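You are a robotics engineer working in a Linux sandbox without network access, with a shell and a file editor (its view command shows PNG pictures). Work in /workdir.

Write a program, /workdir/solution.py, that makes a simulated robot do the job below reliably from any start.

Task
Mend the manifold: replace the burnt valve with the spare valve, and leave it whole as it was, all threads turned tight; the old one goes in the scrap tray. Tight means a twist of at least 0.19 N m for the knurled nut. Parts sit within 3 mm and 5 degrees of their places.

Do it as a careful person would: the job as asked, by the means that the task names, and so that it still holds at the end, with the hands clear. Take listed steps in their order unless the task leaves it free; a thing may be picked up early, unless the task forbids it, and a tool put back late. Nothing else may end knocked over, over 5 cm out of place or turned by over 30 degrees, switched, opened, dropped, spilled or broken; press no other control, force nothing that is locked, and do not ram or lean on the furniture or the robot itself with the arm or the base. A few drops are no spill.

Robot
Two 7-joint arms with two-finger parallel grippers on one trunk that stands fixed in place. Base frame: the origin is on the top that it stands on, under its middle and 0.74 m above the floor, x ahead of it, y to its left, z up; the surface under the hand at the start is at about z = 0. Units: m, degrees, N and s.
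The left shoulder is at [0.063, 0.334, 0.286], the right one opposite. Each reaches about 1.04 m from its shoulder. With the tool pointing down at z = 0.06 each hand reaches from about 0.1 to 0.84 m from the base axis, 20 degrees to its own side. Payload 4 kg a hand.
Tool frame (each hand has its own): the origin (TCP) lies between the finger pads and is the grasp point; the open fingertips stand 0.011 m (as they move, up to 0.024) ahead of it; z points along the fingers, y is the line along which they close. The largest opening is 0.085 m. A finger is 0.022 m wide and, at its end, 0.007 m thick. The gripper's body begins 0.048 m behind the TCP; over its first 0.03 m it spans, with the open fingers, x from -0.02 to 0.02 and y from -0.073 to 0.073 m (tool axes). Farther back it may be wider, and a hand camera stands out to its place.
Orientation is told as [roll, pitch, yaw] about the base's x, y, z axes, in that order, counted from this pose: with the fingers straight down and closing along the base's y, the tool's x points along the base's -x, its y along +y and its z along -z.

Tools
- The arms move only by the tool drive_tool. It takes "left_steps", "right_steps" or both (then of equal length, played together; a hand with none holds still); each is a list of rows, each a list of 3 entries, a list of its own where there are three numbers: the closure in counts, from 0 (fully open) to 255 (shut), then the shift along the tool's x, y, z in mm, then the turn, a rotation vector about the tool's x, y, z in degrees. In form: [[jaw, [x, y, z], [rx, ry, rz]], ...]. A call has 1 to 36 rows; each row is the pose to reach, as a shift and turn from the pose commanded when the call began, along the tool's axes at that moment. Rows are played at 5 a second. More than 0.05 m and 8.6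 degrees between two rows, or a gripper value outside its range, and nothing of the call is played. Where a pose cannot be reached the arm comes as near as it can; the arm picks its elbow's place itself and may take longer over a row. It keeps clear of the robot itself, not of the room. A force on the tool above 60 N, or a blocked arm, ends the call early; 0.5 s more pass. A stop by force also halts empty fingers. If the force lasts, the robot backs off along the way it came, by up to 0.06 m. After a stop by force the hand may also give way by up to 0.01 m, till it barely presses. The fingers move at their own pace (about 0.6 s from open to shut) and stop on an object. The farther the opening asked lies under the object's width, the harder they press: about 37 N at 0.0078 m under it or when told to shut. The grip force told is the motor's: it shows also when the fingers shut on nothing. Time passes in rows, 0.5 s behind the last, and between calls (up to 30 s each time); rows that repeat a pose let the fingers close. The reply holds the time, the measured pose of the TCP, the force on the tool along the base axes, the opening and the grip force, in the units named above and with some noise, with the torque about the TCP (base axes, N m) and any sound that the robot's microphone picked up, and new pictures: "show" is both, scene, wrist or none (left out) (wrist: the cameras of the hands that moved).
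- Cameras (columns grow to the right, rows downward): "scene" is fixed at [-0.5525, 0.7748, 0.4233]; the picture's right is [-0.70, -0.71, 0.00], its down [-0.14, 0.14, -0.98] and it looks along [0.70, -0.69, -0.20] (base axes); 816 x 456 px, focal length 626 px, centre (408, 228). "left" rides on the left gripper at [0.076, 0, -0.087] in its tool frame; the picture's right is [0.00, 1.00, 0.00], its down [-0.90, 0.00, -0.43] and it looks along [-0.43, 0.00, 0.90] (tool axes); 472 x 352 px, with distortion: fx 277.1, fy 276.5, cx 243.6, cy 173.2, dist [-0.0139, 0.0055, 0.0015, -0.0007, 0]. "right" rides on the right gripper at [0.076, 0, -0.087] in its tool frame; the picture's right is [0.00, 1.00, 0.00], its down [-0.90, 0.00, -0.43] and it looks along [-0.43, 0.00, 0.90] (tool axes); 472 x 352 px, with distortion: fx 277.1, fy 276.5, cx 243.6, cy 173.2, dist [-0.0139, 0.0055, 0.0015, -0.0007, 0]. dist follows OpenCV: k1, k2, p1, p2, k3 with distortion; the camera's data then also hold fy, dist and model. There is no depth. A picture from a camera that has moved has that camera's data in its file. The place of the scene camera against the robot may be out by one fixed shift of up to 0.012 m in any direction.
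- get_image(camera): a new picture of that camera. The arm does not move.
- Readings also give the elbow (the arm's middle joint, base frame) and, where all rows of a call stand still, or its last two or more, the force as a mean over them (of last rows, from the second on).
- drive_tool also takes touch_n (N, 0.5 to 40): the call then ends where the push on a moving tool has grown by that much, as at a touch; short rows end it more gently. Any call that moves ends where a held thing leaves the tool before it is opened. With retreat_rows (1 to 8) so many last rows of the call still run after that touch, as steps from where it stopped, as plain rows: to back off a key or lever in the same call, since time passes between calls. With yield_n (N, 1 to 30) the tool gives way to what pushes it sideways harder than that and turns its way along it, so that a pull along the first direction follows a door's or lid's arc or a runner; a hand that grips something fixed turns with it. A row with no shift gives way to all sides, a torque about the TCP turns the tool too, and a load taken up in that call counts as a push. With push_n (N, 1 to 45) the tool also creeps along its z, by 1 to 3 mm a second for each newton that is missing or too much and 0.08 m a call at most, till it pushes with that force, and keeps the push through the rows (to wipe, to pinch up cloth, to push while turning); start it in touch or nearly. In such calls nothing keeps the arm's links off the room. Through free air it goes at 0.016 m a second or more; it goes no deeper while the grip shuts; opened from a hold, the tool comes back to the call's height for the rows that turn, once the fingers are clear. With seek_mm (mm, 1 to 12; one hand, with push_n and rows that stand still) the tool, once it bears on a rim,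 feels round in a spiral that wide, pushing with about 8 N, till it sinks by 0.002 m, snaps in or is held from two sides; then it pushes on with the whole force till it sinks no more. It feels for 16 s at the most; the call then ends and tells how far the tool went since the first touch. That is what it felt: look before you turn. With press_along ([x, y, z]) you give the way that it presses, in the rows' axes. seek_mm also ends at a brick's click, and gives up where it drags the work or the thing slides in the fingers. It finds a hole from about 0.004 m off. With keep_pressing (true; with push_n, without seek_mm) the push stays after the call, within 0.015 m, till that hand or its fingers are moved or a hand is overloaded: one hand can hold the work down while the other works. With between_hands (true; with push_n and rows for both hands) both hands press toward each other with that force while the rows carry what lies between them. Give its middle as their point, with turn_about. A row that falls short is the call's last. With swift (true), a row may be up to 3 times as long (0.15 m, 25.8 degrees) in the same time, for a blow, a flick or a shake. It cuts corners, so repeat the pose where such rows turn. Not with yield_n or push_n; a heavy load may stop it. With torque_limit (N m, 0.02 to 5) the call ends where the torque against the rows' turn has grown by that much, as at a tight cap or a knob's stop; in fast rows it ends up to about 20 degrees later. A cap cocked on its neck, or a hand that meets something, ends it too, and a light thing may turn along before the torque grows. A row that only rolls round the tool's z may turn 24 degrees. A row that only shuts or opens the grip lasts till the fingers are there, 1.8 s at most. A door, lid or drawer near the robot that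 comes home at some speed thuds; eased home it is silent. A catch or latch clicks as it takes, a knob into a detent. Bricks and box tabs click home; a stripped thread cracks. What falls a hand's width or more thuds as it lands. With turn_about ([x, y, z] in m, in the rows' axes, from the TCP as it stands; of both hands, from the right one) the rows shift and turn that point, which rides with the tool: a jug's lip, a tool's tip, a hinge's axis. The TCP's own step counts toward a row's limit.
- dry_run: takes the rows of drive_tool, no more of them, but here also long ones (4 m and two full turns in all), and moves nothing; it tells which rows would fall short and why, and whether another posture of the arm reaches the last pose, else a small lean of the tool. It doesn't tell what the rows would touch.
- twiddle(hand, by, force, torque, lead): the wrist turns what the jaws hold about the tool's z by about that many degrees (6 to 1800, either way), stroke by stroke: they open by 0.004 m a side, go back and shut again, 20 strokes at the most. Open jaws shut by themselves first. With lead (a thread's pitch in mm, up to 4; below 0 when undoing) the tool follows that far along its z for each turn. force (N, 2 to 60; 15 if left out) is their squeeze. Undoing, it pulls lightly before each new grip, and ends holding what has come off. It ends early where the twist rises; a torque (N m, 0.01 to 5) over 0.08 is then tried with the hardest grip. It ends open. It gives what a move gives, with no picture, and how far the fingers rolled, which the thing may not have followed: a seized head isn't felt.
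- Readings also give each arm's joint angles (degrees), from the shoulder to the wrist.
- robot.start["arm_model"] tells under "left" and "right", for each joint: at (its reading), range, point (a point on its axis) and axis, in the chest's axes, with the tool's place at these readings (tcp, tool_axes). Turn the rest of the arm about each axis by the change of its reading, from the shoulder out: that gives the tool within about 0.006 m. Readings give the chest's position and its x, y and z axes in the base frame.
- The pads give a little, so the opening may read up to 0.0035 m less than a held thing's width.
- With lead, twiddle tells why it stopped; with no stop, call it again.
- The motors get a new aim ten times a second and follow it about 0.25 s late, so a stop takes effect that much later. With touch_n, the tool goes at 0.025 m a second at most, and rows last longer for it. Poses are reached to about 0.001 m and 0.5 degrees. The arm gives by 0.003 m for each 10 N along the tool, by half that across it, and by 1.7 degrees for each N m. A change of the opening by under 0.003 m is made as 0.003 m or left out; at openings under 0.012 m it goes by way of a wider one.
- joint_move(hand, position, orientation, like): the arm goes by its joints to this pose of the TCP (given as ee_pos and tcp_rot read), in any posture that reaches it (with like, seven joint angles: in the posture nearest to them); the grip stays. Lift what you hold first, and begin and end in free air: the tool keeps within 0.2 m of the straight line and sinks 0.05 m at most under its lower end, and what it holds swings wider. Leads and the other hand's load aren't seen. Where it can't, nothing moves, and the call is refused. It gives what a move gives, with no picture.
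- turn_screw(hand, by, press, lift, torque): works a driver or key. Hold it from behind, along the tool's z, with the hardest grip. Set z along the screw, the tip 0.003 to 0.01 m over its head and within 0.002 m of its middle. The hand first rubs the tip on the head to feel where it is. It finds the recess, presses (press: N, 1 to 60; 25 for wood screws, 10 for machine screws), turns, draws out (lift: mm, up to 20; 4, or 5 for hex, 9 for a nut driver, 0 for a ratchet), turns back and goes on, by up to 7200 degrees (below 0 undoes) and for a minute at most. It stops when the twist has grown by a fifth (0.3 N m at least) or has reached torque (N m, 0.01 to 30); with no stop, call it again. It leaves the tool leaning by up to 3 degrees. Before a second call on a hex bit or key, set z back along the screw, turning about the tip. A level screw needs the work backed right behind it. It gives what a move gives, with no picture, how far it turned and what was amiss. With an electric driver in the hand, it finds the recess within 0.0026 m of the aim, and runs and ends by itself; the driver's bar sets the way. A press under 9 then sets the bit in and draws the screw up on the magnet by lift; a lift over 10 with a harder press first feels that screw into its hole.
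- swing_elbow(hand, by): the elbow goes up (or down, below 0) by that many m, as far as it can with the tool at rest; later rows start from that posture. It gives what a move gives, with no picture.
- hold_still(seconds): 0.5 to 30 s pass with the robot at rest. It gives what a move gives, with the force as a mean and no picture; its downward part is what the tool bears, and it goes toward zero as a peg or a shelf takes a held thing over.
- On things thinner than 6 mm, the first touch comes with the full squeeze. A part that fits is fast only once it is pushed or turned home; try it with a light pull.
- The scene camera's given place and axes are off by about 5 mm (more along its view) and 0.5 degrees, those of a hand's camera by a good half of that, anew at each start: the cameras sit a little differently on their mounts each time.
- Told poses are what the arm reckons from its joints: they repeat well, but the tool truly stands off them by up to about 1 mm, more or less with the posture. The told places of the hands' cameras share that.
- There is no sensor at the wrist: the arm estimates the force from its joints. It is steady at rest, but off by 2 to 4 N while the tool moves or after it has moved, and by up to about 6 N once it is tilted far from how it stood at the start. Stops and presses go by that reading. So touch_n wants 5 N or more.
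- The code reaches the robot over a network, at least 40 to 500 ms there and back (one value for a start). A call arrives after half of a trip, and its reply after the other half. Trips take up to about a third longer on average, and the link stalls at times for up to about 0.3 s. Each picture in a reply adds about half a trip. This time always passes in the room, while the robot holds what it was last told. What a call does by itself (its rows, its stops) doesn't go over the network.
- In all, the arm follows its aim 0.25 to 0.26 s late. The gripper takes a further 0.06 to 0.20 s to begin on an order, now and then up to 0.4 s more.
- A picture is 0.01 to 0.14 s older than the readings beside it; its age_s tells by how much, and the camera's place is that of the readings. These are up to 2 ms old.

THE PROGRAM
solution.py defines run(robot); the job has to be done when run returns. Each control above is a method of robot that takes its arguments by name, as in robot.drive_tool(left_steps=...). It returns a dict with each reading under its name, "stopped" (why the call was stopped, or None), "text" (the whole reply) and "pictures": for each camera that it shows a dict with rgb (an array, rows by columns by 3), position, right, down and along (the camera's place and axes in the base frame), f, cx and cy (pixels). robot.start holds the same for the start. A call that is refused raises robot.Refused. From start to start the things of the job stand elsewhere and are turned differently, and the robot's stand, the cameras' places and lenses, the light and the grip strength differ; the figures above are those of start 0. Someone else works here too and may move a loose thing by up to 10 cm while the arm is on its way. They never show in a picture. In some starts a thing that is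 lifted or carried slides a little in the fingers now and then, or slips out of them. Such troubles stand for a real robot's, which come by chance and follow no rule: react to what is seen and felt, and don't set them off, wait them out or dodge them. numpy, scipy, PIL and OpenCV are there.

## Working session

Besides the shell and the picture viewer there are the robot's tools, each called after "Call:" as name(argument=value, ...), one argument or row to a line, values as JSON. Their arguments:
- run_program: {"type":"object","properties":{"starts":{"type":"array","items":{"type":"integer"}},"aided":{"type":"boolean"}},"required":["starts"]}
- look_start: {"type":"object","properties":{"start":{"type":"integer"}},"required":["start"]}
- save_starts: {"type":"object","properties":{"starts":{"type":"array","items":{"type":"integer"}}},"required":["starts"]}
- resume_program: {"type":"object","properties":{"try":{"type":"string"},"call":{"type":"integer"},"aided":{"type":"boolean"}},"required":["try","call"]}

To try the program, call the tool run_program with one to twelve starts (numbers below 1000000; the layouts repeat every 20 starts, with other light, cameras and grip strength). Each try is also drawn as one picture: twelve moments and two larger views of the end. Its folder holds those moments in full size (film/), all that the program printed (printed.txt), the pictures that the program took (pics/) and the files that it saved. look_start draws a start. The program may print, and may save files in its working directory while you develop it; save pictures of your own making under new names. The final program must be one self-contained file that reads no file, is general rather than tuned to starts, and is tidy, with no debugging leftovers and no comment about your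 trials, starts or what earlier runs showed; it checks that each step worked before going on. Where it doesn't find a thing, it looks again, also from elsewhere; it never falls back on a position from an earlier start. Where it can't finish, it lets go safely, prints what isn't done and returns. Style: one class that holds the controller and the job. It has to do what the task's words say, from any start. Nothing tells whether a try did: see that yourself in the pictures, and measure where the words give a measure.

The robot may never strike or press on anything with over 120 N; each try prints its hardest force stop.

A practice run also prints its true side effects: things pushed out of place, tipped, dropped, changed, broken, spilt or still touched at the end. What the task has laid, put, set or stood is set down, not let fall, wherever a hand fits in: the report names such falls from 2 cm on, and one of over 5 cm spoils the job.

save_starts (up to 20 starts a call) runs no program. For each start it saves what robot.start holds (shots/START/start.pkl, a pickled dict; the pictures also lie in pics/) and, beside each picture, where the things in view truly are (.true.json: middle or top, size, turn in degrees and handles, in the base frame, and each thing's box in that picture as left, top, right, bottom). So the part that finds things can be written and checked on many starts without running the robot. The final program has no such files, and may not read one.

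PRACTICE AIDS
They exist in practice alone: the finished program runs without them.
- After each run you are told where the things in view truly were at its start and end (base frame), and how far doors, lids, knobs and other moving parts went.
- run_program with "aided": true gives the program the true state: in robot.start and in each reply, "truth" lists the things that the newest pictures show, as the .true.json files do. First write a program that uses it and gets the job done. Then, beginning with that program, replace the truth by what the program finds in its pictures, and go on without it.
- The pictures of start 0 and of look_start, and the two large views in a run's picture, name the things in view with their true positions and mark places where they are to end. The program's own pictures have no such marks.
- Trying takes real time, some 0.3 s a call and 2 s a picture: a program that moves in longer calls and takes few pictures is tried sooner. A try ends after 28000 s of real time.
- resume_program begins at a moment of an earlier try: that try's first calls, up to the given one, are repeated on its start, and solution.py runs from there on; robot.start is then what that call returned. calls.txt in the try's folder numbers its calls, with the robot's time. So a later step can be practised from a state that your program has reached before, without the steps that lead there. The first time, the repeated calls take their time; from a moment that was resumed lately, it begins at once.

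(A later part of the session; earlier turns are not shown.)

```bash
cd /workdir && cat src/d_find.py
```

```text
    # ------------------------------------------------------------------ finding things

    def look(self):
        """Takes a picture with the working hand at rest, and notes the bare table that it shows."""
        self.drive([self.aim], show="wrist")
        view = self.make_view(self.side, self.reply)
        bare = cv2.erode(np.uint8(view.labels == TABLE), np.ones((3, 3), np.uint8))
        _, patches, sizes, _ = cv2.connectedComponentsWithStats(bare)
        bare = (bare > 0) & (sizes[patches, cv2.CC_STAT_AREA] > 3000)
        self.ground |= self.sample(bare, self.project(view, self.cells), False)
        return view

    def without_others(self, view, name):
        """The view with every other known thing blanked out."""
        labels = view.labels.copy()
        things = {**self.places, **({self.held: view.hand @ self.grip} if self.held else {})}
        for other, frame in things.items():
            if other not in (name, "scrap tray") and not (other in self.seats and self.on_rods(other)):
                for corners in self.solid_corners(other, frame):
                    hull = cv2.convexHull(np.round(self.project(view, corners)).astype(np.int32))
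                    cv2.fillConvexPoly(labels, hull, HIDDEN)
                    cv2.polylines(labels, [hull], True, HIDDEN, 3)
        return Record(**{**vars(view), "labels": labels})

    @staticmethod
    def solid_corners(name, frame):
        return [placed(frame, np.array([(*xy, z) for xy in prism.outline for z in (prism.z0, prism.z1)]))
                for prism in SHAPES[name] if prism.z1 - prism.z0 > 0.002]

    def locate(self, view, name, around=None, radius=0.13):
        """The best sighting of a thing that lies on the table, or None."""
        view = self.without_others(view, name)
        allowed = cv2.distanceTransform(np.uint8(~self.ground), cv2.DIST_L2, 5) * CELL < 0.085
        if around is not None:
            allowed &= norm(self.cells[..., :2] - around[:2, 3], axis=2) < radius
        slack = (0.006, 0.006, 0, 0, 0, 0 if name in NUTS else 8)
        sightings = [self.refine(view, name, frame, slack)
                     for frame in self.scan(view, view.labels, name, np.eye(4), self.cells[allowed])]
        sightings = [seen for seen in sightings if seen.edges > 0.6 and seen.colours > 0.65]
        best = max(sightings, key=lambda seen: seen.edges + seen.colours, default=None)
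        known = self.places.get(name)
        if best and known is not None and name in ("end cover", "scrap tray"):
            if abs(wrapped(heading(best.frame) - heading(known))) > 90:
                best.frame = best.frame @ pose(yaw=180)
        return best

    def post_views(self):
        """Pictures from one high place after another, all over the table."""
        for side, x, y, yaw in POSTS:
            post = pose((x, y, HIGH), yaw)
            if apart(self.aims[side], post)[0] < 0.01:
                working, self.side = self.side, side
                view = self.look()
                self.side = working
                yield view
                continue
            self.use(side)
            self.rise()
            if self.reaches(post):
                self.travel(post)
                yield self.look()

    def survey(self):
        """Finds the manifold, the tray and the spare valve, and maps the free table."""
        sightings = {name: [] for name in ("manifold", "scrap tray", "spare valve")}
        for count, view in enumerate(self.post_views(), 1):
            for name, found in sightings.items():
                found += filter(None, [self.locate(view, name)])
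            if count >= 5 and all(sightings.values()):
                break
        for name, found in sightings.items():
            if not found:
                raise RuntimeError(f"the {name} was not found")
            self.places[name] = max(found, key=lambda seen: seen.edges + seen.colours).frame
            self.claim_ground(name)
        self.use("left")

    def claim_ground(self, name):
        """Counts the table under and just around a known thing as table."""
        corners = self.models[name].corners
        local = placed(inv(self.places[name]), self.cells)
        self.ground |= ((local > corners.min(axis=0) - 0.02) & (local < corners.max(axis=0) + 0.02))[..., :2].all(axis=2)

    def measure_manifold(self):
        """Looks at the manifold from all round, which gives both its exact place and the camera's."""
        rough = self.places["manifold"]
        middle = self.middle_yaw("left", rough)
        views = []
        self.travel(pose((*rough[:2, 3], 0.23), middle - 135))
        for height, yaw in ((0.23, -135), (0.155, -135), (0.155, -45), (0.155, 45), (0.155, 135), (0.23, 45)):
            self.move(pose((*rough[:2, 3], height), middle + yaw))
            views.append(self.look())
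        fits = []
        for turn in (0, 180):
            self.mounts["left"] = np.eye(4)
            frame, edges = self.fit(views, "manifold", rough @ pose(yaw=turn), (0.005, 0.005, 0, 0, 0, 4),
                                    (14, 10, 6, 4, 3, 2, 2), calibrate=True)
            colours = np.mean([self.colour_match(view, "manifold", frame) for view in views])
            fits.append(Record(frame=frame, mount=self.mounts["left"], edges=edges, colours=colours))
        best = max(fits, key=lambda fit: fit.edges + fit.colours)
        if best.edges < 0.65:
            self.mounts["left"] = np.eye(4)
            raise RuntimeError("the manifold could not be measured")
        self.places["manifold"], self.mounts["left"] = best.frame, best.mount
        self.flip = 0 if abs(wrapped(heading(best.frame) - middle)) < 120 else 180
        self.seats = {name: raised(best.frame, STACK_FOOT + level * PLATE_PITCH) for level, name in enumerate(STACK)}
        self.seats.update({name: best.frame @ pose((x, 0, COVER_TOP)) for name, x in NUTS.items()})
        self.places.update(self.seats)
        self.seats["spare valve"] = self.seats["burnt valve"]

    def on_rods(self, name):
        frame = self.places[name]
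        return name != self.held and norm((frame - self.seats[name])[:2, 3]) < 0.003 and frame[2, 3] > STACK_FOOT - 0.004

    def see_on_rods(self, name):
        """Looks down on the manifold; gives the pose of a part that is uppermost on the rods, or None."""
        seat = self.seats[name]
        self.travel(backed(seat @ pose(yaw=self.flip), CARRY))
        view = self.look()
        slack = (0.001, 0.001, 0.004, 0, 0, 0) if name in NUTS else (0.001, 0.001, 0.004, 1, 1, 1)
        heights = np.arange(0, ROD_TIP - seat[2, 3], 0.006)
        best = max((self.refine(view, name, raised(seat, height), slack) for height in heights),
                   key=lambda seen: seen.edges + seen.colours)
        good = best.edges > 0.65 and best.colours > 0.6 and norm((best.frame - seat)[:2, 3]) < 0.003
        return best.frame if good else None

    def search(self, name):
        """Looks for a part that is not where it was: on the rods, near its last place, then everywhere."""
        last = self.places[name]
        self.rise()
        if name in self.seats and norm((last - self.seats[name])[:2, 3]) < 0.03:
            frame = self.see_on_rods(name)
            if frame is not None:
                self.places[name] = frame
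                return
        seen = self.locate(self.look(), name)
        views = self.post_views()
        while not seen:
            view = next(views, None)
            if view is None:
                raise RuntimeError(f"the {name} was not found")
            seen = self.locate(view, name)
        self.places[name] = seen.frame

    def still_there(self, name):
        """Looks at a loose thing again and notes its pose; tells whether it has stayed put."""
        known = self.places[name]
        seen = self.locate(self.look(), name, known)
        if not seen:
            self.search(name)
            return False
        self.places[name] = seen.frame
        distance, angle = apart(known, seen.frame)
        return distance < 0.003 and (angle < 2 or name in NUTS)

    def measure_grip(self):
        """Sees how the held part sits in the fingers, since it may have slid."""
        view = self.look()
        best = None
        for dz, pitch, dx in product((0, -0.006, -0.012), (0, -8, 8), (0, -0.007, 0.007)):
            start = view.hand @ pose((dx, 0, dz)) @ self.grip @ pose(pitch=pitch)
            seen = self.refine(view, self.held, start, (0.004, 0.0005, 0.004, 0.3, 5, 0.3))
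            best = seen if best is None or seen.edges > best.edges + 0.02 else best
            if best.edges > 0.9:
                break
        if best.edges < 0.65:
            raise RuntimeError(f"the {self.held} sits askew in the fingers")
        self.grip = inv(view.hand) @ best.frame

    # ------------------------------------------------------------------ room for the hand

    def obstacles(self, *ignored):
        """For each height that things have, a map of the distance to what is at least that high."""
        heights = np.where(cv2.morphologyEx(np.uint8(self.ground), cv2.MORPH_CLOSE, np.ones((3, 3))), 0, 0.29)
        for name, frame in self.places.items():
            if name not in ignored and not (name in self.seats and self.on_rods(name)):
                for corners in self.solid_corners(name, frame):
                    patch = np.zeros(heights.shape, np.uint8)
                    cv2.fillConvexPoly(patch, cv2.convexHull(self.cell_of(corners)[:, ::-1].astype(np.int32)), 1)
                    heights = np.maximum(heights, patch * np.ceil(corners[:, 2].max() / CELL) * CELL)
        levels = np.unique(heights)
        maps = [cv2.distanceTransform(np.uint8(heights < level), cv2.DIST_L2, 5) * CELL for level in levels]
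        return Record(levels=levels, maps=np.array(maps + [np.ones_like(maps[0])]))

    def cell_of(self, points):
        cells = np.round((points[..., :2] - (GRID_X[0], GRID_Y[0])) / CELL).astype(int)
        return np.clip(cells, 0, np.array(self.ground.shape) - 1)

    def clearance(self, frames, points, obstacles):
        """For each pose, how far sideways the points riding on it stay from anything as high as they are."""
        points = np.einsum("nij,kj->nki", frames[:, :3, :3], points) + frames[:, None, :3, 3]
        level = np.searchsorted(obstacles.levels, np.maximum(points[..., 2] - 0.003, 0.001))
        cells = self.cell_of(points)
        return obstacles.maps[level, cells[..., 0], cells[..., 1]].min(axis=1)

    def hand_points(self, opening, held=None):
        """Points on the outside of the fingers, the gripper, its camera and what it holds."""
        half = opening / 2
        profile = np.interp(np.linspace(0, 3, 10), range(4), (-0.023 + (half + 0.008) * 1j, 0.01 + (half + 0.018) * 1j,
                                                              0.048 + 0.072j, 0.078 + 0.072j))
        points = [(x, sign * spot.imag, spot.real) for spot in profile for x in (-0.013, 0.013) for sign in (-1, 1)]
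        points += product((-0.02, 0.02), np.linspace(-0.06, 0.06, 7), [0.048])
        points += product(np.linspace(-0.11, -0.03, 5), np.linspace(-0.04, 0.04, 5), (0.072, 0.13))
        points += [(0.046 * np.cos(a), 0.046 * np.sin(a), z) for a in np.arange(12) * np.pi / 6 for z in (0.08, 0.17, 0.26)]
        if held:
            points += list(placed(self.grip, self.footprint(held, 0)))
        return np.array(points)

    def footprint(self, name, margin):
        corners = self.models[name].corners
        low, high = corners.min(axis=0) - margin, corners.max(axis=0) + margin
        return np.array(list(product(*(np.linspace(low[i], high[i], 2 + int((high - low)[i] / 0.015)) for i in (0, 1)), [0])))

    def in_range(self, side, hands):
        """A quick test of which hand poses lie within an arm's length and its last joint's range."""
        stretch = norm(hands[:, :3, 3] + WRIST * hands[:, :3, 2] - SHOULDERS[side], axis=1)
        yaws = np.degrees(np.arctan2(-hands[:, 0, 1], hands[:, 1, 1]))
        return (stretch > 0.245) & (stretch < 0.715) & (np.abs(wrapped(yaws - self.middle_yaw(side, hands))) < 152)

    def first_reachable(self, hands, tries=8):
        """The index of the first hand pose that the working arm can come down to, or None."""
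        refused = []
        self.rise()
        for index, hand in enumerate(hands):
            if any(distance < 0.04 and angle < 4 for distance, angle in (apart(hand, other) for other in refused)):
                continue
            if self.reaches(backed(hand, CARRY), raised(hand, -0.003)):
                return index
            refused.append(hand)
            if len(refused) == tries:
                break
        return None

    def plain_hold(self, name):
        """The hand's pose in a part's frame for the grip with which it is fitted."""
        return pose((0, 0, FINGERTIP + 0.004), self.flip)

    def plan_grasp(self, name):
        """Chooses the arm, and gives the hand's pose in the part's frame, for picking a loose part up."""
        frame, obstacles = self.places[name], self.obstacles(name, *(["scrap tray"] if self.in_tray(name) else []))
        points = self.hand_points(self.gap_for(name))
        if name in NUTS:
            turns = heading(self.places["manifold"]) - heading(frame) + np.array(sorted(range(-150, 181, 30), key=abs))
            shifts = [0]
        else:
            turns, shifts = (self.flip, self.flip + 180), (0, 0.02, -0.02)
        for needed, (side, leans) in product((0.008, 0.001), (("left", (0, 12, -12)), ("right", (0, 12, -12)),
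                                                              ("left", (22, -22, 30, -30, 42)),
                                                              ("right", (22, -22, 30, -30, 42)))):
            holds = np.array([pose((shift, 0, 0.004 + 0.011 * abs(np.sin(np.radians(lean)))), turn, lean)
                              @ pose((0, 0, FINGERTIP)) for lean, shift, turn in product(leans, shifts, turns)])
            hands = frame @ holds
            room = np.min([self.clearance(hands @ pose((0, 0, back)), points, obstacles) for back in (0, 0.05, 0.1, 0.15)], axis=0)
            usable = self.in_range(side, hands) & (room >= needed)
            if usable.any():
                self.use(side)
                index = self.first_reachable(hands[usable], 12)
                if index is not None:
                    return holds[usable][index]
        raise RuntimeError(f"the {name} lies where no hand can get at it")

    def plan_spot(self):
        """A free place near the manifold for the held part, where the left hand can take it up plainly."""
        name, manifold = self.held, self.places["manifold"]
        obstacles = self.obstacles(name)
        places = self.cells[::3, ::3][self.ground[::3, ::3]]
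        places = places[norm(places - manifold[:3, 3], axis=1) < 0.42]
        turns = np.repeat(np.arange(-120, 121, 30), len(places))
        spots = np.repeat([pose(yaw=heading(manifold) + turn) for turn in range(-120, 121, 30)], len(places), axis=0)
        spots[:, :3, 3] = np.tile(places, (9, 1))
        grip = self.grip @ pose(yaw=-heading(self.grip) + self.flip) if name in NUTS else self.grip
        hands, later = spots @ inv(grip), spots @ self.plain_hold(name)
        stretch = norm(spots[:, :2, 3] - SHOULDERS["left"][:2], axis=1)
        usable = self.in_range(self.side, hands) & self.in_range("left", later) & (stretch > 0.27) & (stretch < 0.67)
        spots, hands, later, turns = spots[usable], hands[usable], later[usable], turns[usable]
        points = self.hand_points(self.gap_for(name))
        room = np.min([self.clearance(spots, self.footprint(name, 0.02), obstacles),
                       self.clearance(later, points, obstacles), self.clearance(hands, points, obstacles),
                       self.clearance(hands @ pose((0, 0, 0.1)), points, obstacles)], axis=0)
        cost = norm(spots[:, :3, 3] - manifold[:3, 3], axis=1) + 0.0005 * np.abs(turns) - 8 * np.minimum(room, 0.025)
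        order = [index for index in np.argsort(cost) if room[index] > 0.008]
        index = self.first_reachable(hands[order], 15)
        if index is None:
            raise RuntimeError(f"there is no room to set the {name} down")
        return spots[order[index]] @ inv(grip) @ self.grip
```

```bash
cd /workdir && cat src/e_job.py src/z_dev.py
```

```text
    # ------------------------------------------------------------------ picking up and setting down

    @staticmethod
    def width_of(name):
        return 0.027 if name in NUTS else 0.042

    def gap_for(self, name):
        return self.width_of(name) + 0.016

    def in_tray(self, name):
        """Whether a part lies wholly inside the tray."""
        corners = placed(inv(self.places["scrap tray"]) @ self.places[name], self.models[name].corners)
        return (np.abs(corners[:, :2]) < (0.09, 0.055)).all() and corners[:, 2].min() < 0.012

    def pick_up(self, name):
        """Takes a loose part off the table, once it has been seen to lie still from near."""
        for _ in range(8):
            planned = self.places[name]
            hold = self.plan_grasp(name)
            self.jaws[self.side] = self.jaw_for(self.gap_for(name))
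            self.travel(backed(planned @ hold, CARRY))
            if not self.still_there(name):
                continue
            hand = self.grasp_pose(name, planned, hold)
            self.move(hand @ pose((0, 0, 0.045)))
            if not self.still_there(name):
                continue
            hand = self.grasp_pose(name, planned, hold)
            self.move(hand @ pose((0, 0, 0.025)))
            if self.feel_to(hand, 12, 0.005) and self.hand[2, 3] > hand[2, 3] + 0.003:
                raise RuntimeError(f"the fingers met something on their way to the {name}")
            self.close_on(name, self.width_of(name))
            self.rise()
            self.measure_grip()
            return
        raise RuntimeError(f"the {name} does not lie still")

    def grasp_pose(self, name, planned, hold):
        """The planned hold on a part as it was last seen."""
        if name in NUTS:
            self.places[name] = pose(self.places[name][:3, 3]) @ pose(-planned[:3, 3]) @ planned
        return self.places[name] @ hold

    def fetch(self, name):
        """Gets a loose part into the left hand with the plain grip, moving it to a better place first if need be."""
        for _ in range(4):
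            self.pick_up(name)
            sideways = norm(self.grip[:2, 3])
            turned = name not in NUTS and abs(wrapped(heading(self.grip) - self.flip)) > 90
            if self.side == "left" and sideways < 0.004 and tilt(self.grip) < 7 and not turned:
                return
            self.park()
        raise RuntimeError(f"the {name} could not be gripped squarely")

    def set_down(self, spot, lean=np.eye(4)):
        """Lowers the held part until the surface bears it, lets go and sees where it lies."""
        name = self.held
        self.travel(backed(spot @ lean @ inv(self.grip), CARRY))
        self.move(spot @ lean @ inv(self.grip) @ pose((0, 0, 0.04)))
        self.measure_grip()
        hand = spot @ lean @ inv(self.grip)
        self.move(hand @ pose((0, 0, 0.03)))
        for force in (6, 10):
            self.feel_to(hand @ pose((0, 0, -0.005)), force, 0.005)
            if placed(self.hand @ self.grip, self.models[name].corners)[:, 2].min() < spot[2, 3] + 0.003:
                break
        else:
            raise RuntimeError(f"something is in the way under the {name}")
        self.open_to(self.width_of(name) + 0.011)
        self.places[name] = spot
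        self.move(self.aim @ pose((0, 0, 0.06)), 0.02)

    def park(self):
        name = self.held
        self.set_down(self.plan_spot())
        self.still_there(name)
        self.rise()

    # ------------------------------------------------------------------ nuts

    def nut_hand(self, name, height, turn):
        """The hand on a nut whose underside is at that height, turned from the middle of its range."""
        seat = self.seats[name]
        return pose((*seat[:2, 3], height + FINGERTIP + 0.0045), self.middle_yaw("left", seat) + turn)

    def stroke(self, angle, release=True):
        """Shuts on a nut and turns it clockwise by the angle; with release, opens and turns back."""
        start, count = self.aim, int(np.ceil(abs(angle) / 24))
        sink = THREAD_PITCH * angle / 360
        shares = np.arange(count + 1) / count
        frames = [start @ pose((0, 0, -sink * share), -angle * share) for share in shares]
        jaws = [255] * len(frames)
        if release:
            frames += [frames[-1]] + [start @ pose((0, 0, -sink), -angle * share) for share in shares[::-1]]
            jaws += [255] + [self.jaw_for(0.037)] * len(shares)
        self.drive(frames, jaws)

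    def comes_along(self):
        """Pulls lightly on the gripped nut; tells whether it came along, and goes back if it did not."""
        start, height = self.aim, self.hand[2, 3]
        self.drive(self.path(start, raised(start, 0.0045), 0.002))
        if self.hand[2, 3] > height + 0.0025:
            return True
        self.drive(self.path(self.aim, start, 0.003))
        return False

    def turn_back(self, angle):
        self.open_to(0.037)
        self.drive([self.aim @ pose(yaw=turn) for turn in np.linspace(0, angle, 1 + int(np.ceil(abs(angle) / 24)))[1:]])

    def unscrew(self, name):
        if not self.on_rods(name):
            return
        height = min(self.places[name][2, 3], THREAD_START)
        self.jaws["left"] = self.jaw_for(0.038)
        start = self.nut_hand(name, height, -STROKE / 2)
        self.travel(backed(start, CARRY))
        self.move(start, 0.02)
        for _ in range(int((THREAD_START - height) / THREAD_PITCH * 360 / STROKE - 0.5)):
            self.stroke(-STROKE)
        for _ in range(6):
            self.stroke(-STROKE, release=False)
            self.places[name] = raised(self.seats[name], self.hand[2, 3] - start[2, 3] + height - COVER_TOP)
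            self.close_on(name, self.width_of(name))
            if self.comes_along():
                self.rise()
                self.measure_grip()
                self.park()
                return
            self.turn_back(-STROKE)
        raise RuntimeError(f"the {name} does not come off")

    def screw_on(self, name):
        if not self.on_rods(name):
            self.fetch(name)
            self.start_thread(name)
        height = self.places[name][2, 3]
        self.jaws["left"] = self.jaw_for(0.038)
        start = self.nut_hand(name, height, STROKE / 2)
        if self.aim[2, 3] > CARRY - 0.01:
            self.travel(backed(start, CARRY))
        self.move(start, 0.02)
        for _ in range(int((height - COVER_TOP - 0.0006) / THREAD_PITCH * 360 / STROKE)):
            self.stroke(STROKE)
        self.tighten(name)

    def start_thread(self, name):
        """Sets the held nut on its rod and gives it a first turn; lets go only once the thread holds it."""
        seat = self.seats[name]
        for _ in range(3):
            yaw = self.middle_yaw("left", seat) + STROKE / 2 + heading(self.grip)
            self.enter_rods(pose(seat[:3, 3], yaw), THREAD_START, 7)
            axis, start = pose(seat[:3, 3]), self.aim
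            self.drive([axis @ pose((0, 0, -THREAD_PITCH * turn / 360), -turn) @ inv(axis) @ start
                        for turn in np.arange(8, STROKE + 1, 8)])
            if not self.comes_along():
                self.open_to(0.038)
                self.places[name] = raised(seat, THREAD_START - COVER_TOP - THREAD_PITCH * STROKE / 360)
                return
        raise RuntimeError(f"the {name} does not take the thread")

    def tighten(self, name):
        """Turns a nut home until a second try at the same twist no longer moves it, and sees that it is down."""
        self.places[name] = self.seats[name]
        torque = TIGHT
        for _ in range(6):
            self.move(self.nut_hand(name, COVER_TOP + 0.001, 0), 0.02)
            self.reply = self.robot.twiddle(hand="left", by=540, force=20, torque=torque, lead=THREAD_PITCH * 1000)
            self.aims["left"] = self.hand
            self.jaws["left"] = self.jaw_for(0.039)
            if "rose to the torque" not in (self.reply["stopped"] or ""):
                torque = max(0.26, torque - 0.03)
            elif abs(self.reply["fingers rolled"]) < 20:
                break
        else:
            raise RuntimeError(f"the {name} does not come tight")
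        self.confirm_seated(name)

    # ------------------------------------------------------------------ plates

    def enter_rods(self, seat, floor, force):
        """Lines the held part up over the rod tips and lowers it onto them, at most to the floor height."""
        hover = raised(seat, ROD_TIP + 0.006 - seat[2, 3])
        self.travel(backed(hover @ inv(self.grip), CARRY))
        for attempt in range(4):
            self.move(raised(hover, 0.006) @ inv(self.grip), 0.02)
            self.measure_grip()
            self.move(hover @ inv(self.grip))
            for _ in range(3):
                error = (hover - self.hand @ self.grip)[:3, 3] * (1, 1, 0)
                if norm(error) > 0.0005:
                    self.drive([pose(0.8 * error) @ self.aim])
            self.feel_to(raised(self.aim, floor - 0.004 - hover[2, 3]), force, 0.003)
            if attempt and (self.hand @ self.grip)[2, 3] > ROD_TIP - 0.003:
                self.drive([self.aim] * 3, push_n=8, seek_mm=4)
            if (self.hand @ self.grip)[2, 3] < ROD_TIP - 0.003:
                return
        raise RuntimeError(f"the {self.held} does not go onto the rods")

    def confirm_seated(self, name):
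        frame = self.see_on_rods(name)
        if frame is None or abs((frame - self.seats[name])[2, 3]) > 0.003:
            raise RuntimeError(f"the {name} is not down in its place")
        self.places[name] = self.seats[name]

    def lift_off(self, name):
        """Draws the uppermost plate off the rods."""
        self.use("left")
        self.jaws["left"] = self.jaw_for(self.gap_for(name))
        frame = self.see_on_rods(name)
        if frame is None:
            raise RuntimeError(f"the {name} is not seen on top of the stack")
        seat = self.seats[name]
        self.places[name] = frame if frame[2, 3] > seat[2, 3] + 0.003 else seat
        self.move(self.places[name] @ self.plain_hold(name), 0.02)
        self.close_on(name, self.width_of(name))
        self.rise()
        self.measure_grip()

    def take_off(self, name):
        if self.on_rods(name):
            self.lift_off(name)
            self.park()

    def put_on(self, name):
        seat = self.seats[name]
        if self.on_rods(name):
            if self.places[name][2, 3] < seat[2, 3] + 0.003:
                return self.confirm_seated(name)
            self.lift_off(name)
        else:
            self.fetch(name)
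        self.enter_rods(seat, ROD_TIP - 0.008, 12)
        for force in (10, 16, 22):
            gap = (self.hand @ self.grip - seat)[2, 3]
            self.feel_to(raised(self.aim, -gap - 0.005), force, 0.005)
            if (self.hand @ self.grip - seat)[2, 3] < 0.002:
                break
        self.open_to(self.gap_for(name))
        self.places[name] = seat
        self.confirm_seated(name)

    def sight_tray(self):
        """Finds the tray anew from beside it, where the held part does not hide it."""
        for _ in range(5):
            tray = self.places["scrap tray"]
            posts = np.array([pose((*tray[:2, 3], CARRY + 0.02), yaw) @ pose((-0.02, beside, 0))
                              for yaw in range(0, 360, 20) for beside in (-0.14, 0.14)])
            room = self.clearance(posts, self.hand_points(self.opening, self.held), self.obstacles(self.held))
            posts = sorted(posts[self.in_range(self.side, posts) & (room > 0.015)],
                           key=lambda post: np.dot(apart(post, self.aim), (1, 0.002)))
            post = next((post for post in posts[:10] if self.reaches(post)), None)
            if post is not None:
                self.travel(post)
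            if self.still_there("scrap tray") and self.still_there("scrap tray"):
                return
        raise RuntimeError("the scrap tray does not lie still")

    def scrap(self, name):
        if self.in_tray(name):
            return
        if self.on_rods(name):
            self.lift_off(name)
        else:
            self.pick_up(name)
        self.sight_tray()
        tray = self.places["scrap tray"]
        outward = tray[:3, 3] * (1, 1, 0) - SHOULDERS[self.side] * (1, 1, 0)
        across = np.cross((0, 0, 1), outward / norm(outward))
        options = []
        for lean, (x, y), turn in product((0, 4, 8, 12, 18, 25), ((0, 0), *product((0.01, -0.01), (0.007, -0.007))), (0, 180)):
            spot = tray @ pose((x, y, TRAY_FLOOR), turn) @ pose((0.0105, 0, 0))
            options.append((spot, twist(np.r_[0, 0, 0, lean * across @ spot[:3, :3]])))
        hands = np.array([spot @ lean @ inv(self.grip) for spot, lean in options])
        room = self.clearance(hands, self.hand_points(0.053), self.obstacles(name, "scrap tray"))
        usable = np.flatnonzero(self.in_range(self.side, hands))
        usable = sorted(usable, key=lambda index: room[index] < 0.004)
        index = self.first_reachable(hands[usable], 15)
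        if index is None:
            raise RuntimeError("the hand cannot get into the scrap tray")
        self.set_down(*options[usable[index]])
        self.still_there(name)
        self.rise()
        self.still_there("scrap tray")
        if not self.in_tray(name):
            raise RuntimeError(f"the {name} is not in the scrap tray")

    # ------------------------------------------------------------------ the job

    def make_ready(self, name):
        """Moves a part that the left hand cannot take with the plain grip to where it can."""
        hold = self.plan_grasp(name)
        if self.side != "left" or not np.allclose(hold, self.plain_hold(name), atol=1e-3):
            self.pick_up(name)
            self.park()
        self.use("left")

    def make_safe(self):
        """Sets down whatever is held and draws the open hand back."""
        if self.held:
            self.rise()
            self.park()
        if self.opening < 0.05 and self.aim[2, 3] < CARRY - 0.002:
            self.open_to(max(self.opening + 0.012, 0.05))
        self.rise()

    def attempt(self, action, name):
        """Carries a step out, and after a mishap finds the part again and goes on from there."""
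        for count in range(6):
            try:
                if count:
                    self.make_safe()
                    if name in self.places and self.seats:
                        self.search(name)
                    self.use("left")
                action(*filter(None, [name]))
                return True
            except (RuntimeError, self.robot.Refused) as mishap:
                print(f"Setback: {mishap}.")
        return False

    def run(self):
        above = STACK[:STACK.index("burnt valve"):-1]
        steps = [("unfolding the arms", self.unfold_arms, None), ("finding the things", self.survey, None),
                 ("measuring the manifold", self.measure_manifold, None),
                 ("laying the spare valve ready", self.make_ready, "spare valve")]
        steps += [(f"unscrewing the {name}", self.unscrew, name) for name in NUTS]
        steps += [(f"taking off the {name}", self.take_off, name) for name in above]
        steps += [("scrapping the burnt valve", self.scrap, "burnt valve")]
        steps += [(f"fitting the {name}", self.put_on, name) for name in ("spare valve", *above[::-1])]
        steps += [(f"screwing on the {name}", self.screw_on, name) for name in NUTS]
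        while steps and self.attempt(*steps[0][1:]):
            steps.pop(0)
        self.attempt(self.withdraw, None)
        print("Not done: " + ", ".join(step[0] for step in steps) + "." if steps else "The manifold is mended.")

    def withdraw(self):
        self.make_safe()
        self.move(backed(self.aim, max(self.aim[2, 3], 0.26)))


def run(robot):
    ManifoldMender(robot).run()


# ---- development harness
import pickle, time, traceback, functools
class Tap:
    def __init__(s, robot):
        s.r=robot; s.start=robot.start; s.Refused=robot.Refused; s.n=0; s.f=open('log.txt','w'); s.truth=robot.start.get('truth'); s.t=0
        s.log=[('start',None,s.strip(robot.start))]
    def strip(s,r):
        r=dict(r); r['pictures']={k:{a:b for a,b in p.items() if a!='rgb'} for k,p in (r.get('pictures') or {}).items()}; return r
    def say(s,*a): s.f.write(' '.join(map(str,a))+'\n')
    def __getattr__(s,name):
        def call(**k):
            s.n+=1
            try: r=getattr(s.r,name)(**k)
            except s.Refused as e:
                s.log.append((name,k,str(e))); s.say(s.n,name,'REFUSED',e); raise
            s.log.append((name,k,s.strip(r)))
            if r.get('pictures'): s.truth=r.get('truth')
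            h=k.get('hand') or ('left' if 'left_steps' in k else 'right')
            opt={a:b for a,b in k.items() if 'steps' not in a and a not in('hand','position','orientation','like')}
            if name=='dry_run': s.say(s.n,'dry',h,r['text'][:200].replace('\n',' '))
            else:
                s.t=r['time_s']
                ex={a:v for a,v in r.items() if not a.startswith(('left','right','chest','truth','pictures','text','stopped','time_s','stops so'))}
                s.say(s.n,name[:5],h[0],len(k.get(h+'_steps',[])),r['time_s'],r[h+'_ee_pos'],r[h+'_tcp_rot'],'F',r[h+'_contact_force'],'o',r[h+'_opening'],'q',[round(q) for q in r[h+'_joint angles']],opt or '',(r['stopped'] or '')[:110],ex or '')
            return r
        return call
def fmt(T): return '%s y%.1f t%.1f'%(np.round(T[:3,3]*1000,1).tolist(),heading(T),tilt(T))
class Dev(ManifoldMender):
    def true(s,name,T):
        n='knurled nut' if name in NUTS else name
        c=[t for t in (s.robot.truth or []) if t['name']==n and 'centre' in t]
        if not c: return ''
        off={'end cover':0,'feed plate':0.006,'knurled nut':0,'scrap tray':0}.get(n,-0.0105)
        mine=placed(T,np.array([off,0,c[0]['size'][2]/2]))
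        t=min(c,key=lambda t:norm(t['centre']-mine))
        return 'ERR %s dyaw %.1f ttilt %s'%(np.round((mine-t['centre'])*1000,1).tolist(),0 if name in NUTS else wrapped(heading(T)-t['yaw']-180),t['tilt'])
    def locate(s,view,name,*a,**k):
        o=super().locate(view,name,*a,**k)
        s.robot.say('   LOC',name,*( [fmt(o.frame),'e%.2f c%.2f'%(o.edges,o.colours),s.true(name,o.frame)] if o else ['none'])); return o
    def refine(s,*a):
        o=super().refine(*a); s.fits=getattr(s,'fits',[])+[o]; return o
    def best(s):
        o=max(s.fits,key=lambda o:o.edges); return 'n%d e%.2f c%.2f'%(len(s.fits),o.edges,o.colours)
    def measure_grip(s):
        s.fits=[]
        try: super().measure_grip()
        finally:
            if s.fits: s.robot.say('   GRIP',s.held,fmt(s.grip),s.best(),s.true(s.held,s.hand@s.grip))
    def see_on_rods(s,name):
        s.fits=[]; o=super().see_on_rods(name)
        s.robot.say('   RODS',name,'none' if o is None else fmt(inv(s.seats[name])@o),s.best(),'' if o is None else s.true(name,o)); return o
    def measure_manifold(s):
        super().measure_manifold(); s.robot.say('   MANIFOLD',fmt(s.places['manifold']),np.round(s.mounts['left'][:3,3]*1000,1),np.round(turn_of(s.mounts['left']),2))
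    def plan_grasp(s,name):
        o=super().plan_grasp(name); s.robot.say('   GRASP',name,s.side,fmt(o)); return o
    def plan_spot(s,*a):
        o=super().plan_spot(*a); s.robot.say('   SPOT',s.held,fmt(o)); return o
    def attempt(s,action,name):
        s.robot.say('=====',action.__name__,name); return super().attempt(action,name)
_print=print
def run(robot):
    global print
    tap=Tap(robot)
    def print(*a): tap.say('!!!!!',*a); _print(tap.n,tap.t,*[str(x)[:150] for x in a])
    d=Dev(tap)
    try: d.run()
    finally:
        pickle.dump(tap.log,open('calls.pkl','wb')); tap.f.close(); cv2.imwrite('ground.png',np.uint8(d.ground)*255)
```

```bash
cd /workdir && ls runs/010_start0 runs/010_start0/pics | head -30; for s in 0 2 3 11 16 17; do echo "#### $s"; grep -E "^ +(LOC|GRIP|RODS|MANIFOLD|GRASP|SPOT)|=====|!!!!!" runs/010_start$s/log.txt | cut -c1-170 | head -60 > /tmp/l$s.txt; done; cat /tmp/l16.txt
```

```text
runs/010_start0:
calls.pkl
calls.txt
film
film.png
ground.png
log.txt
pics
printed.txt
solution.py

runs/010_start0/pics:
000_left.json
000_left.png
000_right.json
000_right.png
000_scene.json
000_scene.png
004_right.json
004_right.png
006_left.json
006_left.png
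010_left.json
010_left.png
014_left.json
014_left.png
019_left.json
019_left.png
023_left.json
023_left.png
#### 0
#### 2
#### 3
#### 11
#### 16
#### 17
===== unfold_arms None
===== survey None
   LOC manifold none
   LOC scrap tray none
   LOC spare valve [159.9, -287.6, 0.0] y109.6 t0.0 e0.97 c0.84 ERR [0.4, -2.5, -0.5] dyaw -0.4 ttilt 0
   LOC manifold none
   LOC scrap tray [275.3, 201.8, 0.0] y90.2 t0.0 e0.95 c1.00 ERR [5.3, 1.8, 0.0] dyaw 0.2 ttilt 0
   LOC spare valve none
   LOC manifold [244.8, -48.9, 0.0] y89.5 t0.0 e0.76 c0.95 
   LOC scrap tray [274.5, 204.8, 0.0] y90.4 t0.0 e0.78 c0.99 ERR [4.5, 4.8, -0.0] dyaw 0.4 ttilt 0
   LOC spare valve none
   LOC manifold [244.7, -48.3, 0.0] y90.6 t0.0 e0.86 c0.90 
   LOC scrap tray [273.6, 204.6, 0.0] y90.4 t0.0 e0.95 c0.98 
   LOC spare valve none
   LOC manifold [240.2, -45.8, 0.0] y90.1 t0.0 e0.92 c0.82 
   LOC scrap tray none
   LOC spare valve [159.5, -284.0, 0.0] y109.7 t0.0 e0.98 c0.87 ERR [0.0, 1.2, -0.5] dyaw -0.3 ttilt 0
===== measure_manifold None
   MANIFOLD [241.1, -50.2, 0.0] y90.4 t0.0 [ 3.9 -1.1  1.9] [ 0.21  0.09 -0.3 ]
===== make_ready spare valve
   GRASP spare valve left [28.4, 0.0, 29.0] y-0.0 t22.0
   GRASP spare valve left [28.4, 0.0, 29.0] y-0.0 t22.0
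   LOC spare valve [160.9, -286.8, 0.0] y110.2 t0.0 e0.97 c0.92 ERR [1.5, -1.7, -0.5] dyaw 0.2 ttilt 0
   GRASP spare valve left [28.4, 0.0, 29.0] y-0.0 t22.0
   LOC spare valve [160.8, -286.6, 0.0] y110.2 t0.0 e0.96 c0.91 ERR [1.5, -1.5, -0.5] dyaw 0.2 ttilt 0
   LOC spare valve [229.6, -303.5, 0.0] y110.5 t0.0 e0.83 c0.70 ERR [2.2, -0.3, -0.5] dyaw 0.5 ttilt 0
   GRASP spare valve left [0.0, 0.0, 26.5] y-0.0 t0.0
   LOC spare valve [228.4, -303.3, 0.0] y110.5 t0.0 e0.99 c0.95 ERR [1.1, -0.1, -0.5] dyaw 0.5 ttilt 0
   LOC spare valve [228.3, -302.5, 0.0] y110.6 t0.0 e0.94 c0.98 ERR [0.9, 0.6, -0.5] dyaw 0.6 ttilt 0
   GRIP spare valve [-1.6, -0.6, -23.6] y-0.0 t0.5 n1 e1.00 c0.99 ERR [1.2, 0.4, 2.3] dyaw 0.5 ttilt 0
   SPOT spare valve [356.0, -22.0, 0.0] y90.4 t0.0
   GRIP spare valve [-1.6, -0.4, -23.6] y0.0 t0.4 n1 e1.00 c0.96 ERR [1.2, -0.1, 1.8] dyaw 0.4 ttilt 0
   LOC spare valve [356.4, -20.6, 0.0] y90.5 t0.0 e0.96 c0.99 ERR [1.5, 0.9, -0.5] dyaw 0.5 ttilt 0
===== unscrew first nut
   GRIP first nut [-1.4, -0.2, -27.7] y-147.0 t0.5 n27 e0.88 c1.00 ERR [1.0, 0.6, 0.1] dyaw 0.0 ttilt 1
   SPOT first nut [116.0, -70.0, 0.0] y-56.5 t0.0
   GRIP first nut [-0.1, 0.0, -27.2] y-147.0 t1.9 n27 e0.81 c1.00 ERR [0.2, 0.1, 0.3] dyaw 0.0 ttilt 1
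   LOC first nut [117.0, -70.1, 0.0] y-0.0 t0.0 e1.00 c1.00 ERR [1.0, -0.1, -0.5] dyaw 0.0 ttilt 0
===== unscrew second nut
   GRIP second nut [-1.0, 0.4, -26.2] y-143.6 t0.8 n1 e0.94 c1.00 ERR [1.0, 0.1, 1.1] dyaw 0.0 ttilt 1
   SPOT second nut [236.0, -190.0, 0.0] y-53.1 t0.0
   GRIP second nut [-0.3, 0.3, -25.3] y-143.6 t2.6 n27 e0.81 c0.87 ERR [0.4, -1.5, 2.2] dyaw 0.0 ttilt 1
   LOC second nut [237.8, -188.9, 0.0] y-0.0 t0.0 e1.00 c1.00 ERR [0.8, 0.1, -0.5] dyaw 0.0 ttilt 0
===== take_off end cover
   RODS end cover [-0.8, -0.2, 0.9] y-0.1 t0.7 n5 e0.83 c1.00 ERR [1.2, -1.1, 0.9] dyaw 0.3 ttilt 0
   GRIP end cover [-0.0, -0.6, -26.8] y0.2 t0.5 n1 e0.97 c1.00 ERR [1.3, 0.0, -0.6] dyaw 0.5 ttilt 0
   SPOT end cover [128.0, 62.0, 0.0] y90.4 t0.0
   GRIP end cover [0.1, -0.7, -26.6] y0.4 t0.6 n1 e0.99 c1.00 ERR [1.4, 0.2, -0.4] dyaw 0.7 ttilt 0
   LOC end cover [128.0, 61.7, 0.0] y90.5 t0.0 e0.98 c1.00 ERR [1.0, -0.3, 0.0] dyaw 0.5 ttilt 0
===== take_off grey valve
   RODS grey valve [0.0, -0.0, 1.3] y0.2 t0.2 n8 e0.92 c0.97 ERR [1.3, 0.3, 0.8] dyaw 0.6 ttilt 0
   GRIP grey valve [-0.4, -0.3, -25.4] y0.2 t0.4 n1 e0.97 c0.94 ERR [0.7, 0.6, 1.4] dyaw 0.6 ttilt 0
   SPOT grey valve [140.0, -190.0, 0.0] y120.4 t0.0
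   GRIP grey valve [-0.7, -0.7, -24.9] y0.2 t0.4 n1 e0.90 c0.98 ERR [1.5, 0.0, 2.0] dyaw 0.4 ttilt 0
   LOC grey valve [139.2, -190.3, 0.0] y120.4 t0.0 e0.97 c0.98 ERR [0.5, 0.6, -0.5] dyaw 0.4 ttilt 0
===== take_off feed plate
   RODS feed plate [-0.5, -0.1, 1.5] y0.1 t0.7 n11 e0.92 c0.75 ERR [1.2, -0.6, 0.9] dyaw 0.5 ttilt 0
   GRIP feed plate [0.2, -0.6, -24.5] y-0.1 t0.3 n1 e1.00 c0.54 ERR [1.1, -0.4, 1.7] dyaw 0.4 ttilt 0
   SPOT feed plate [356.0, -202.0, -0.0] y90.4 t0.0
   GRIP feed plate [0.2, -0.5, -24.8] y-0.1 t0.2 n1 e0.98 c0.64 ERR [1.5, -0.3, 2.1] dyaw 0.4 ttilt 0
```

```bash
cd /workdir && sed -n 60,200p <(grep -E "^ +(LOC|GRIP|RODS|MANIFOLD|GRASP|SPOT)|=====|!!!!!" runs/010_start16/log.txt | cut -c1-150); echo; grep -E "^ +(LOC|GRIP|RODS|MANIFOLD|GRASP|SPOT)|=====|!!!!!" runs/010_start0/log.txt | cut -c1-150 | sed -n 17,45p
```

```text
   GRIP feed plate [0.2, -0.5, -24.8] y-0.1 t0.2 n1 e0.98 c0.64 ERR [1.5, -0.3, 2.1] dyaw 0.4 ttilt 0
   LOC feed plate [355.6, -202.0, 0.0] y90.5 t0.0 e0.93 c0.87 ERR [1.5, 1.0, -0.5] dyaw 0.5 ttilt 0
===== scrap burnt valve
   RODS burnt valve [-0.4, -0.2, 1.9] y0.2 t0.7 n14 e0.89 c0.89 ERR [1.4, -0.2, 1.3] dyaw 0.6 ttilt 0
   GRIP burnt valve [0.0, -0.6, -24.3] y0.1 t0.2 n1 e1.00 c0.97 ERR [1.7, 0.3, 1.9] dyaw 0.6 ttilt 0
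   LOC scrap tray [269.8, 198.8, 0.0] y90.6 t0.0 e0.86 c1.00 ERR [-0.2, -1.2, 0.0] dyaw 0.6 ttilt 0
   LOC scrap tray [269.7, 198.8, 0.0] y90.6 t0.0 e0.83 c1.00 ERR [-0.3, -1.2, 0.0] dyaw 0.6 ttilt 0
   LOC scrap tray [269.7, 198.8, 0.0] y90.6 t0.0 e0.87 c1.00 ERR [-0.3, -1.2, -0.0] dyaw 0.6 ttilt 0
   GRIP burnt valve [-0.2, -0.4, -23.7] y0.1 t0.3 n1 e0.99 c0.98 ERR [1.2, 0.1, 2.0] dyaw 0.8 ttilt 0
   LOC burnt valve none
   LOC burnt valve [269.0, 210.4, 0.0] y90.9 t0.0 e0.82 c0.95 ERR [1.2, 0.9, -4.5] dyaw 0.9 ttilt 0
   LOC scrap tray none
   LOC scrap tray none
   LOC scrap tray none
   LOC scrap tray none
   LOC scrap tray none
   LOC scrap tray none
   LOC scrap tray none
   LOC scrap tray none
   LOC scrap tray none
   LOC scrap tray none
   LOC scrap tray none
   LOC scrap tray none
!!!!! Setback: the scrap tray was not found.
   LOC burnt valve none
   LOC burnt valve none
   LOC burnt valve [268.8, 209.6, 0.0] y90.8 t0.0 e0.92 c0.94 ERR [0.9, 0.1, -4.5] dyaw 0.8 ttilt 0
===== put_on spare valve
   GRASP spare valve left [0.0, 0.0, 26.5] y-0.0 t0.0
   LOC spare valve [356.3, -21.0, 0.0] y90.5 t0.0 e0.99 c0.93 ERR [1.4, 0.5, -0.5] dyaw 0.5 ttilt 0
   LOC spare valve [356.3, -20.6, 0.0] y90.5 t0.0 e0.97 c0.99 ERR [1.4, 0.9, -0.5] dyaw 0.5 ttilt 0
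   GRIP spare valve [-0.5, -0.5, -24.7] y0.7 t0.3 n1 e1.00 c0.94 ERR [1.2, 0.1, 1.5] dyaw 0.2 ttilt 0
   GRIP spare valve [-0.2, -0.6, -25.1] y0.6 t0.1 n1 e1.00 c0.96 ERR [1.1, 0.7, 1.7] dyaw 0.4 ttilt 0
   RODS spare valve [-0.4, -0.6, 1.3] y0.1 t0.3 n14 e0.88 c0.92 ERR [0.9, -0.1, 0.8] dyaw 0.5 ttilt 0
===== put_on feed plate
   GRASP feed plate left [0.0, 0.0, 26.5] y-0.0 t0.0
   LOC feed plate [355.8, -202.7, 0.0] y90.6 t0.0 e1.00 c0.90 ERR [1.7, 0.3, -0.5] dyaw 0.6 ttilt 0
   LOC feed plate [355.7, -201.9, 0.0] y90.5 t0.0 e0.88 c0.82 ERR [1.7, 1.1, -0.5] dyaw 0.5 ttilt 0
   GRIP feed plate [-0.3, -0.5, -24.6] y0.7 t0.1 n1 e1.00 c0.68 ERR [1.6, 0.2, 1.7] dyaw 1.0 ttilt 0
   GRIP feed plate [-0.6, -0.5, -24.3] y0.6 t0.2 n1 e1.00 c0.54 ERR [0.8, -0.4, 1.6] dyaw 0.5 ttilt 0
   RODS feed plate [-1.0, -0.6, 1.9] y-0.0 t0.9 n11 e0.90 c0.73 ERR [0.7, -0.1, 1.4] dyaw 0.4 ttilt 0
===== put_on grey valve
   GRASP grey valve left [0.0, 0.0, 26.5] y-0.0 t0.0
   LOC grey valve [139.4, -190.6, 0.0] y120.5 t0.0 e0.99 c0.97 ERR [0.7, 0.3, -0.5] dyaw 0.5 ttilt 0
   LOC grey valve [139.2, -189.9, 0.0] y120.4 t0.0 e0.94 c0.99 ERR [0.5, 1.1, -0.5] dyaw 0.4 ttilt 0
   GRIP grey valve [0.0, -0.6, -24.9] y0.2 t0.5 n1 e0.95 c0.99 ERR [1.2, 0.3, 1.7] dyaw 0.7 ttilt 0
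   GRIP grey valve [0.2, -0.5, -24.8] y0.2 t0.3 n1 e0.97 c0.96 ERR [1.3, 0.6, 1.6] dyaw 0.4 ttilt 0
   RODS grey valve [-0.7, -0.2, 1.5] y-0.0 t0.3 n8 e0.92 c0.98 ERR [1.4, -0.4, 1.0] dyaw 0.4 ttilt 0
===== put_on end cover
   GRASP end cover left [0.0, 0.0, 26.5] y-0.0 t0.0
   LOC end cover [127.8, 61.7, 0.0] y90.6 t0.0 e0.94 c1.00 ERR [0.8, -0.3, 0.0] dyaw 0.6 ttilt 0
   LOC end cover [128.3, 61.8, 0.0] y90.5 t0.0 e0.94 c1.00 ERR [1.3, -0.2, 0.0] dyaw 0.5 ttilt 0
   GRIP end cover [0.9, -0.6, -27.4] y0.0 t0.8 n1 e0.96 c1.00 ERR [1.2, 0.4, -1.1] dyaw 0.7 ttilt 0
   GRIP end cover [0.4, -0.5, -27.0] y-0.0 t0.3 n1 e0.95 c1.00 ERR [1.3, 0.1, 0.6] dyaw 0.6 ttilt 1
   RODS end cover [0.1, -0.8, 0.5] y0.2 t0.7 n5 e0.81 c1.00 ERR [0.9, -0.0, 0.5] dyaw 0.6 ttilt 0
===== screw_on first nut
   GRASP first nut left [0.0, 0.0, 26.5] y90.4 t0.0
   LOC first nut [116.9, -70.1, 0.0] y-0.0 t0.0 e1.00 c1.00 ERR [0.9, -0.1, -0.5] dyaw 0.0 ttilt 0
   LOC first nut [116.8, -69.9, 0.0] y-0.0 t0.0 e1.00 c1.00 ERR [0.8, 0.1, -0.5] dyaw 0.0 ttilt 0
   GRIP first nut [0.3, -0.3, -26.2] y-90.5 t0.4 n7 e0.91 c1.00 ERR [0.7, -0.5, 0.3] dyaw 0.0 ttilt 0
   GRIP first nut [-0.3, -0.1, -27.2] y-90.5 t1.2 n27 e0.84 c1.00 ERR [1.2, -0.1, -0.9] dyaw 0.0 ttilt 1
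   RODS first nut [-0.2, -0.3, -0.1] y-0.0 t0.0 n2 e1.00 c1.00 ERR [1.2, -0.4, 0.4] dyaw 0.0 ttilt 0
===== screw_on second nut
   GRASP second nut left [0.0, 0.0, 26.5] y90.4 t0.0
   LOC second nut [238.1, -189.2, 0.0] y-0.0 t0.0 e0.97 c1.00 ERR [1.1, -0.2, -0.5] dyaw 0.0 ttilt 0
   LOC second nut [237.6, -188.9, 0.0] y-0.0 t0.0 e1.00 c1.00 ERR [0.6, 0.1, -0.5] dyaw 0.0 ttilt 0
   GRIP second nut [-0.1, -0.8, -26.1] y-90.5 t2.3 n27 e0.88 c1.00 ERR [1.1, -0.4, 1.3] dyaw 0.0 ttilt 1
   GRIP second nut [-0.6, -0.4, -27.4] y-90.5 t2.0 n1 e0.97 c1.00 ERR [1.3, 0.2, 0.6] dyaw 0.0 ttilt 1
   RODS second nut [0.3, 0.2, -0.6] y-0.0 t0.0 n2 e1.00 c1.00 ERR [1.1, 0.0, -0.1] dyaw 0.0 ttilt 0
===== withdraw None
!!!!! The manifold is mended.

   LOC spare valve none
===== measure_manifold None
   MANIFOLD [239.0, -151.1, 0.0] y89.9 t0.0 [-0.2 -0.5 -5.5] [ 0.53 -0.06 -0.17]
===== make_ready spare valve
   GRASP spare valve right [0.0, 0.0, 26.5] y-0.0 t0.0
   GRASP spare valve right [0.0, 0.0, 26.5] y-0.0 t0.0
   LOC spare valve [226.3, -513.4, 0.0] y28.6 t0.0 e0.99 c0.87 ERR [-1.9, 1.6, -0.5] dyaw 0.6 ttilt 0
   LOC spare valve [201.2, -571.8, 0.0] y26.8 t0.0 e0.75 c0.98 ERR [-1.1, 0.5, -0.5] dyaw -0.2 ttilt 0
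   GRASP spare valve right [0.0, 0.0, 26.5] y-0.0 t0.0
   LOC spare valve [200.4, -570.2, 0.0] y26.9 t0.0 e0.97 c0.92 ERR [-2.0, 2.0, -0.5] dyaw -0.1 ttilt 0
   LOC spare valve [201.5, -570.2, 0.0] y27.0 t0.0 e0.70 c0.81 ERR [-0.8, 2.0, -0.5] dyaw 0.0 ttilt 0
   GRIP spare valve [-3.6, 2.2, -23.0] y0.6 t0.4 n1 e0.97 c0.69 ERR [-3.5, 0.9, 3.4] dyaw -0.2 ttilt 0
   SPOT spare valve [356.0, -214.0, 0.0] y89.9 t0.0
   GRIP spare valve [-3.8, 0.9, -23.1] y0.8 t0.5 n1 e1.00 c0.98 ERR [-0.9, -3.2, 3.4] dyaw -0.0 ttilt 1
!!!!! Setback: something is in the way under the spare valve.
   SPOT spare valve [356.0, -214.0, -0.0] y89.9 t0.0
   GRIP spare valve [-3.6, 1.1, -23.2] y0.7 t0.6 n1 e0.99 c0.98 ERR [-0.7, -2.9, 3.5] dyaw -0.1 ttilt 0
!!!!! Setback: something is in the way under the spare valve.
   SPOT spare valve [356.0, -214.0, 0.0] y89.9 t0.0
   GRIP spare valve [-3.7, 0.9, -23.1] y0.7 t0.7 n1 e0.99 c0.97 ERR [-0.5, -2.5, 3.4] dyaw -0.1 ttilt 0
!!!!! Setback: something is in the way under the spare valve.
   SPOT spare valve [356.0, -214.0, 0.0] y89.9 t0.0
   GRIP spare valve [-3.6, 0.9, -23.1] y0.7 t0.7 n1 e0.99 c0.97 ERR [-0.4, -3.0, 3.6] dyaw -0.1 ttilt 0
!!!!! Setback: something is in the way under the spare valve.
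   SPOT spare valve [356.0, -214.0, 0.0] y89.9 t0.0
   GRIP spare valve [-3.8, 1.1, -23.3] y0.6 t0.7 n1 e0.99 c0.98 ERR [-1.1, -2.8, 3.7] dyaw -0.2 ttilt 0
!!!!! Setback: something is in the way under the spare valve.
   SPOT spare valve [356.0, -214.0, 0.0] y89.9 t0.0
   GRIP spare valve [-3.7, 1.0, -23.1] y0.6 t0.8 n1 e1.00 c0.97 ERR [-1.2, -2.6, 3.0] dyaw 0.8 ttilt 0
```

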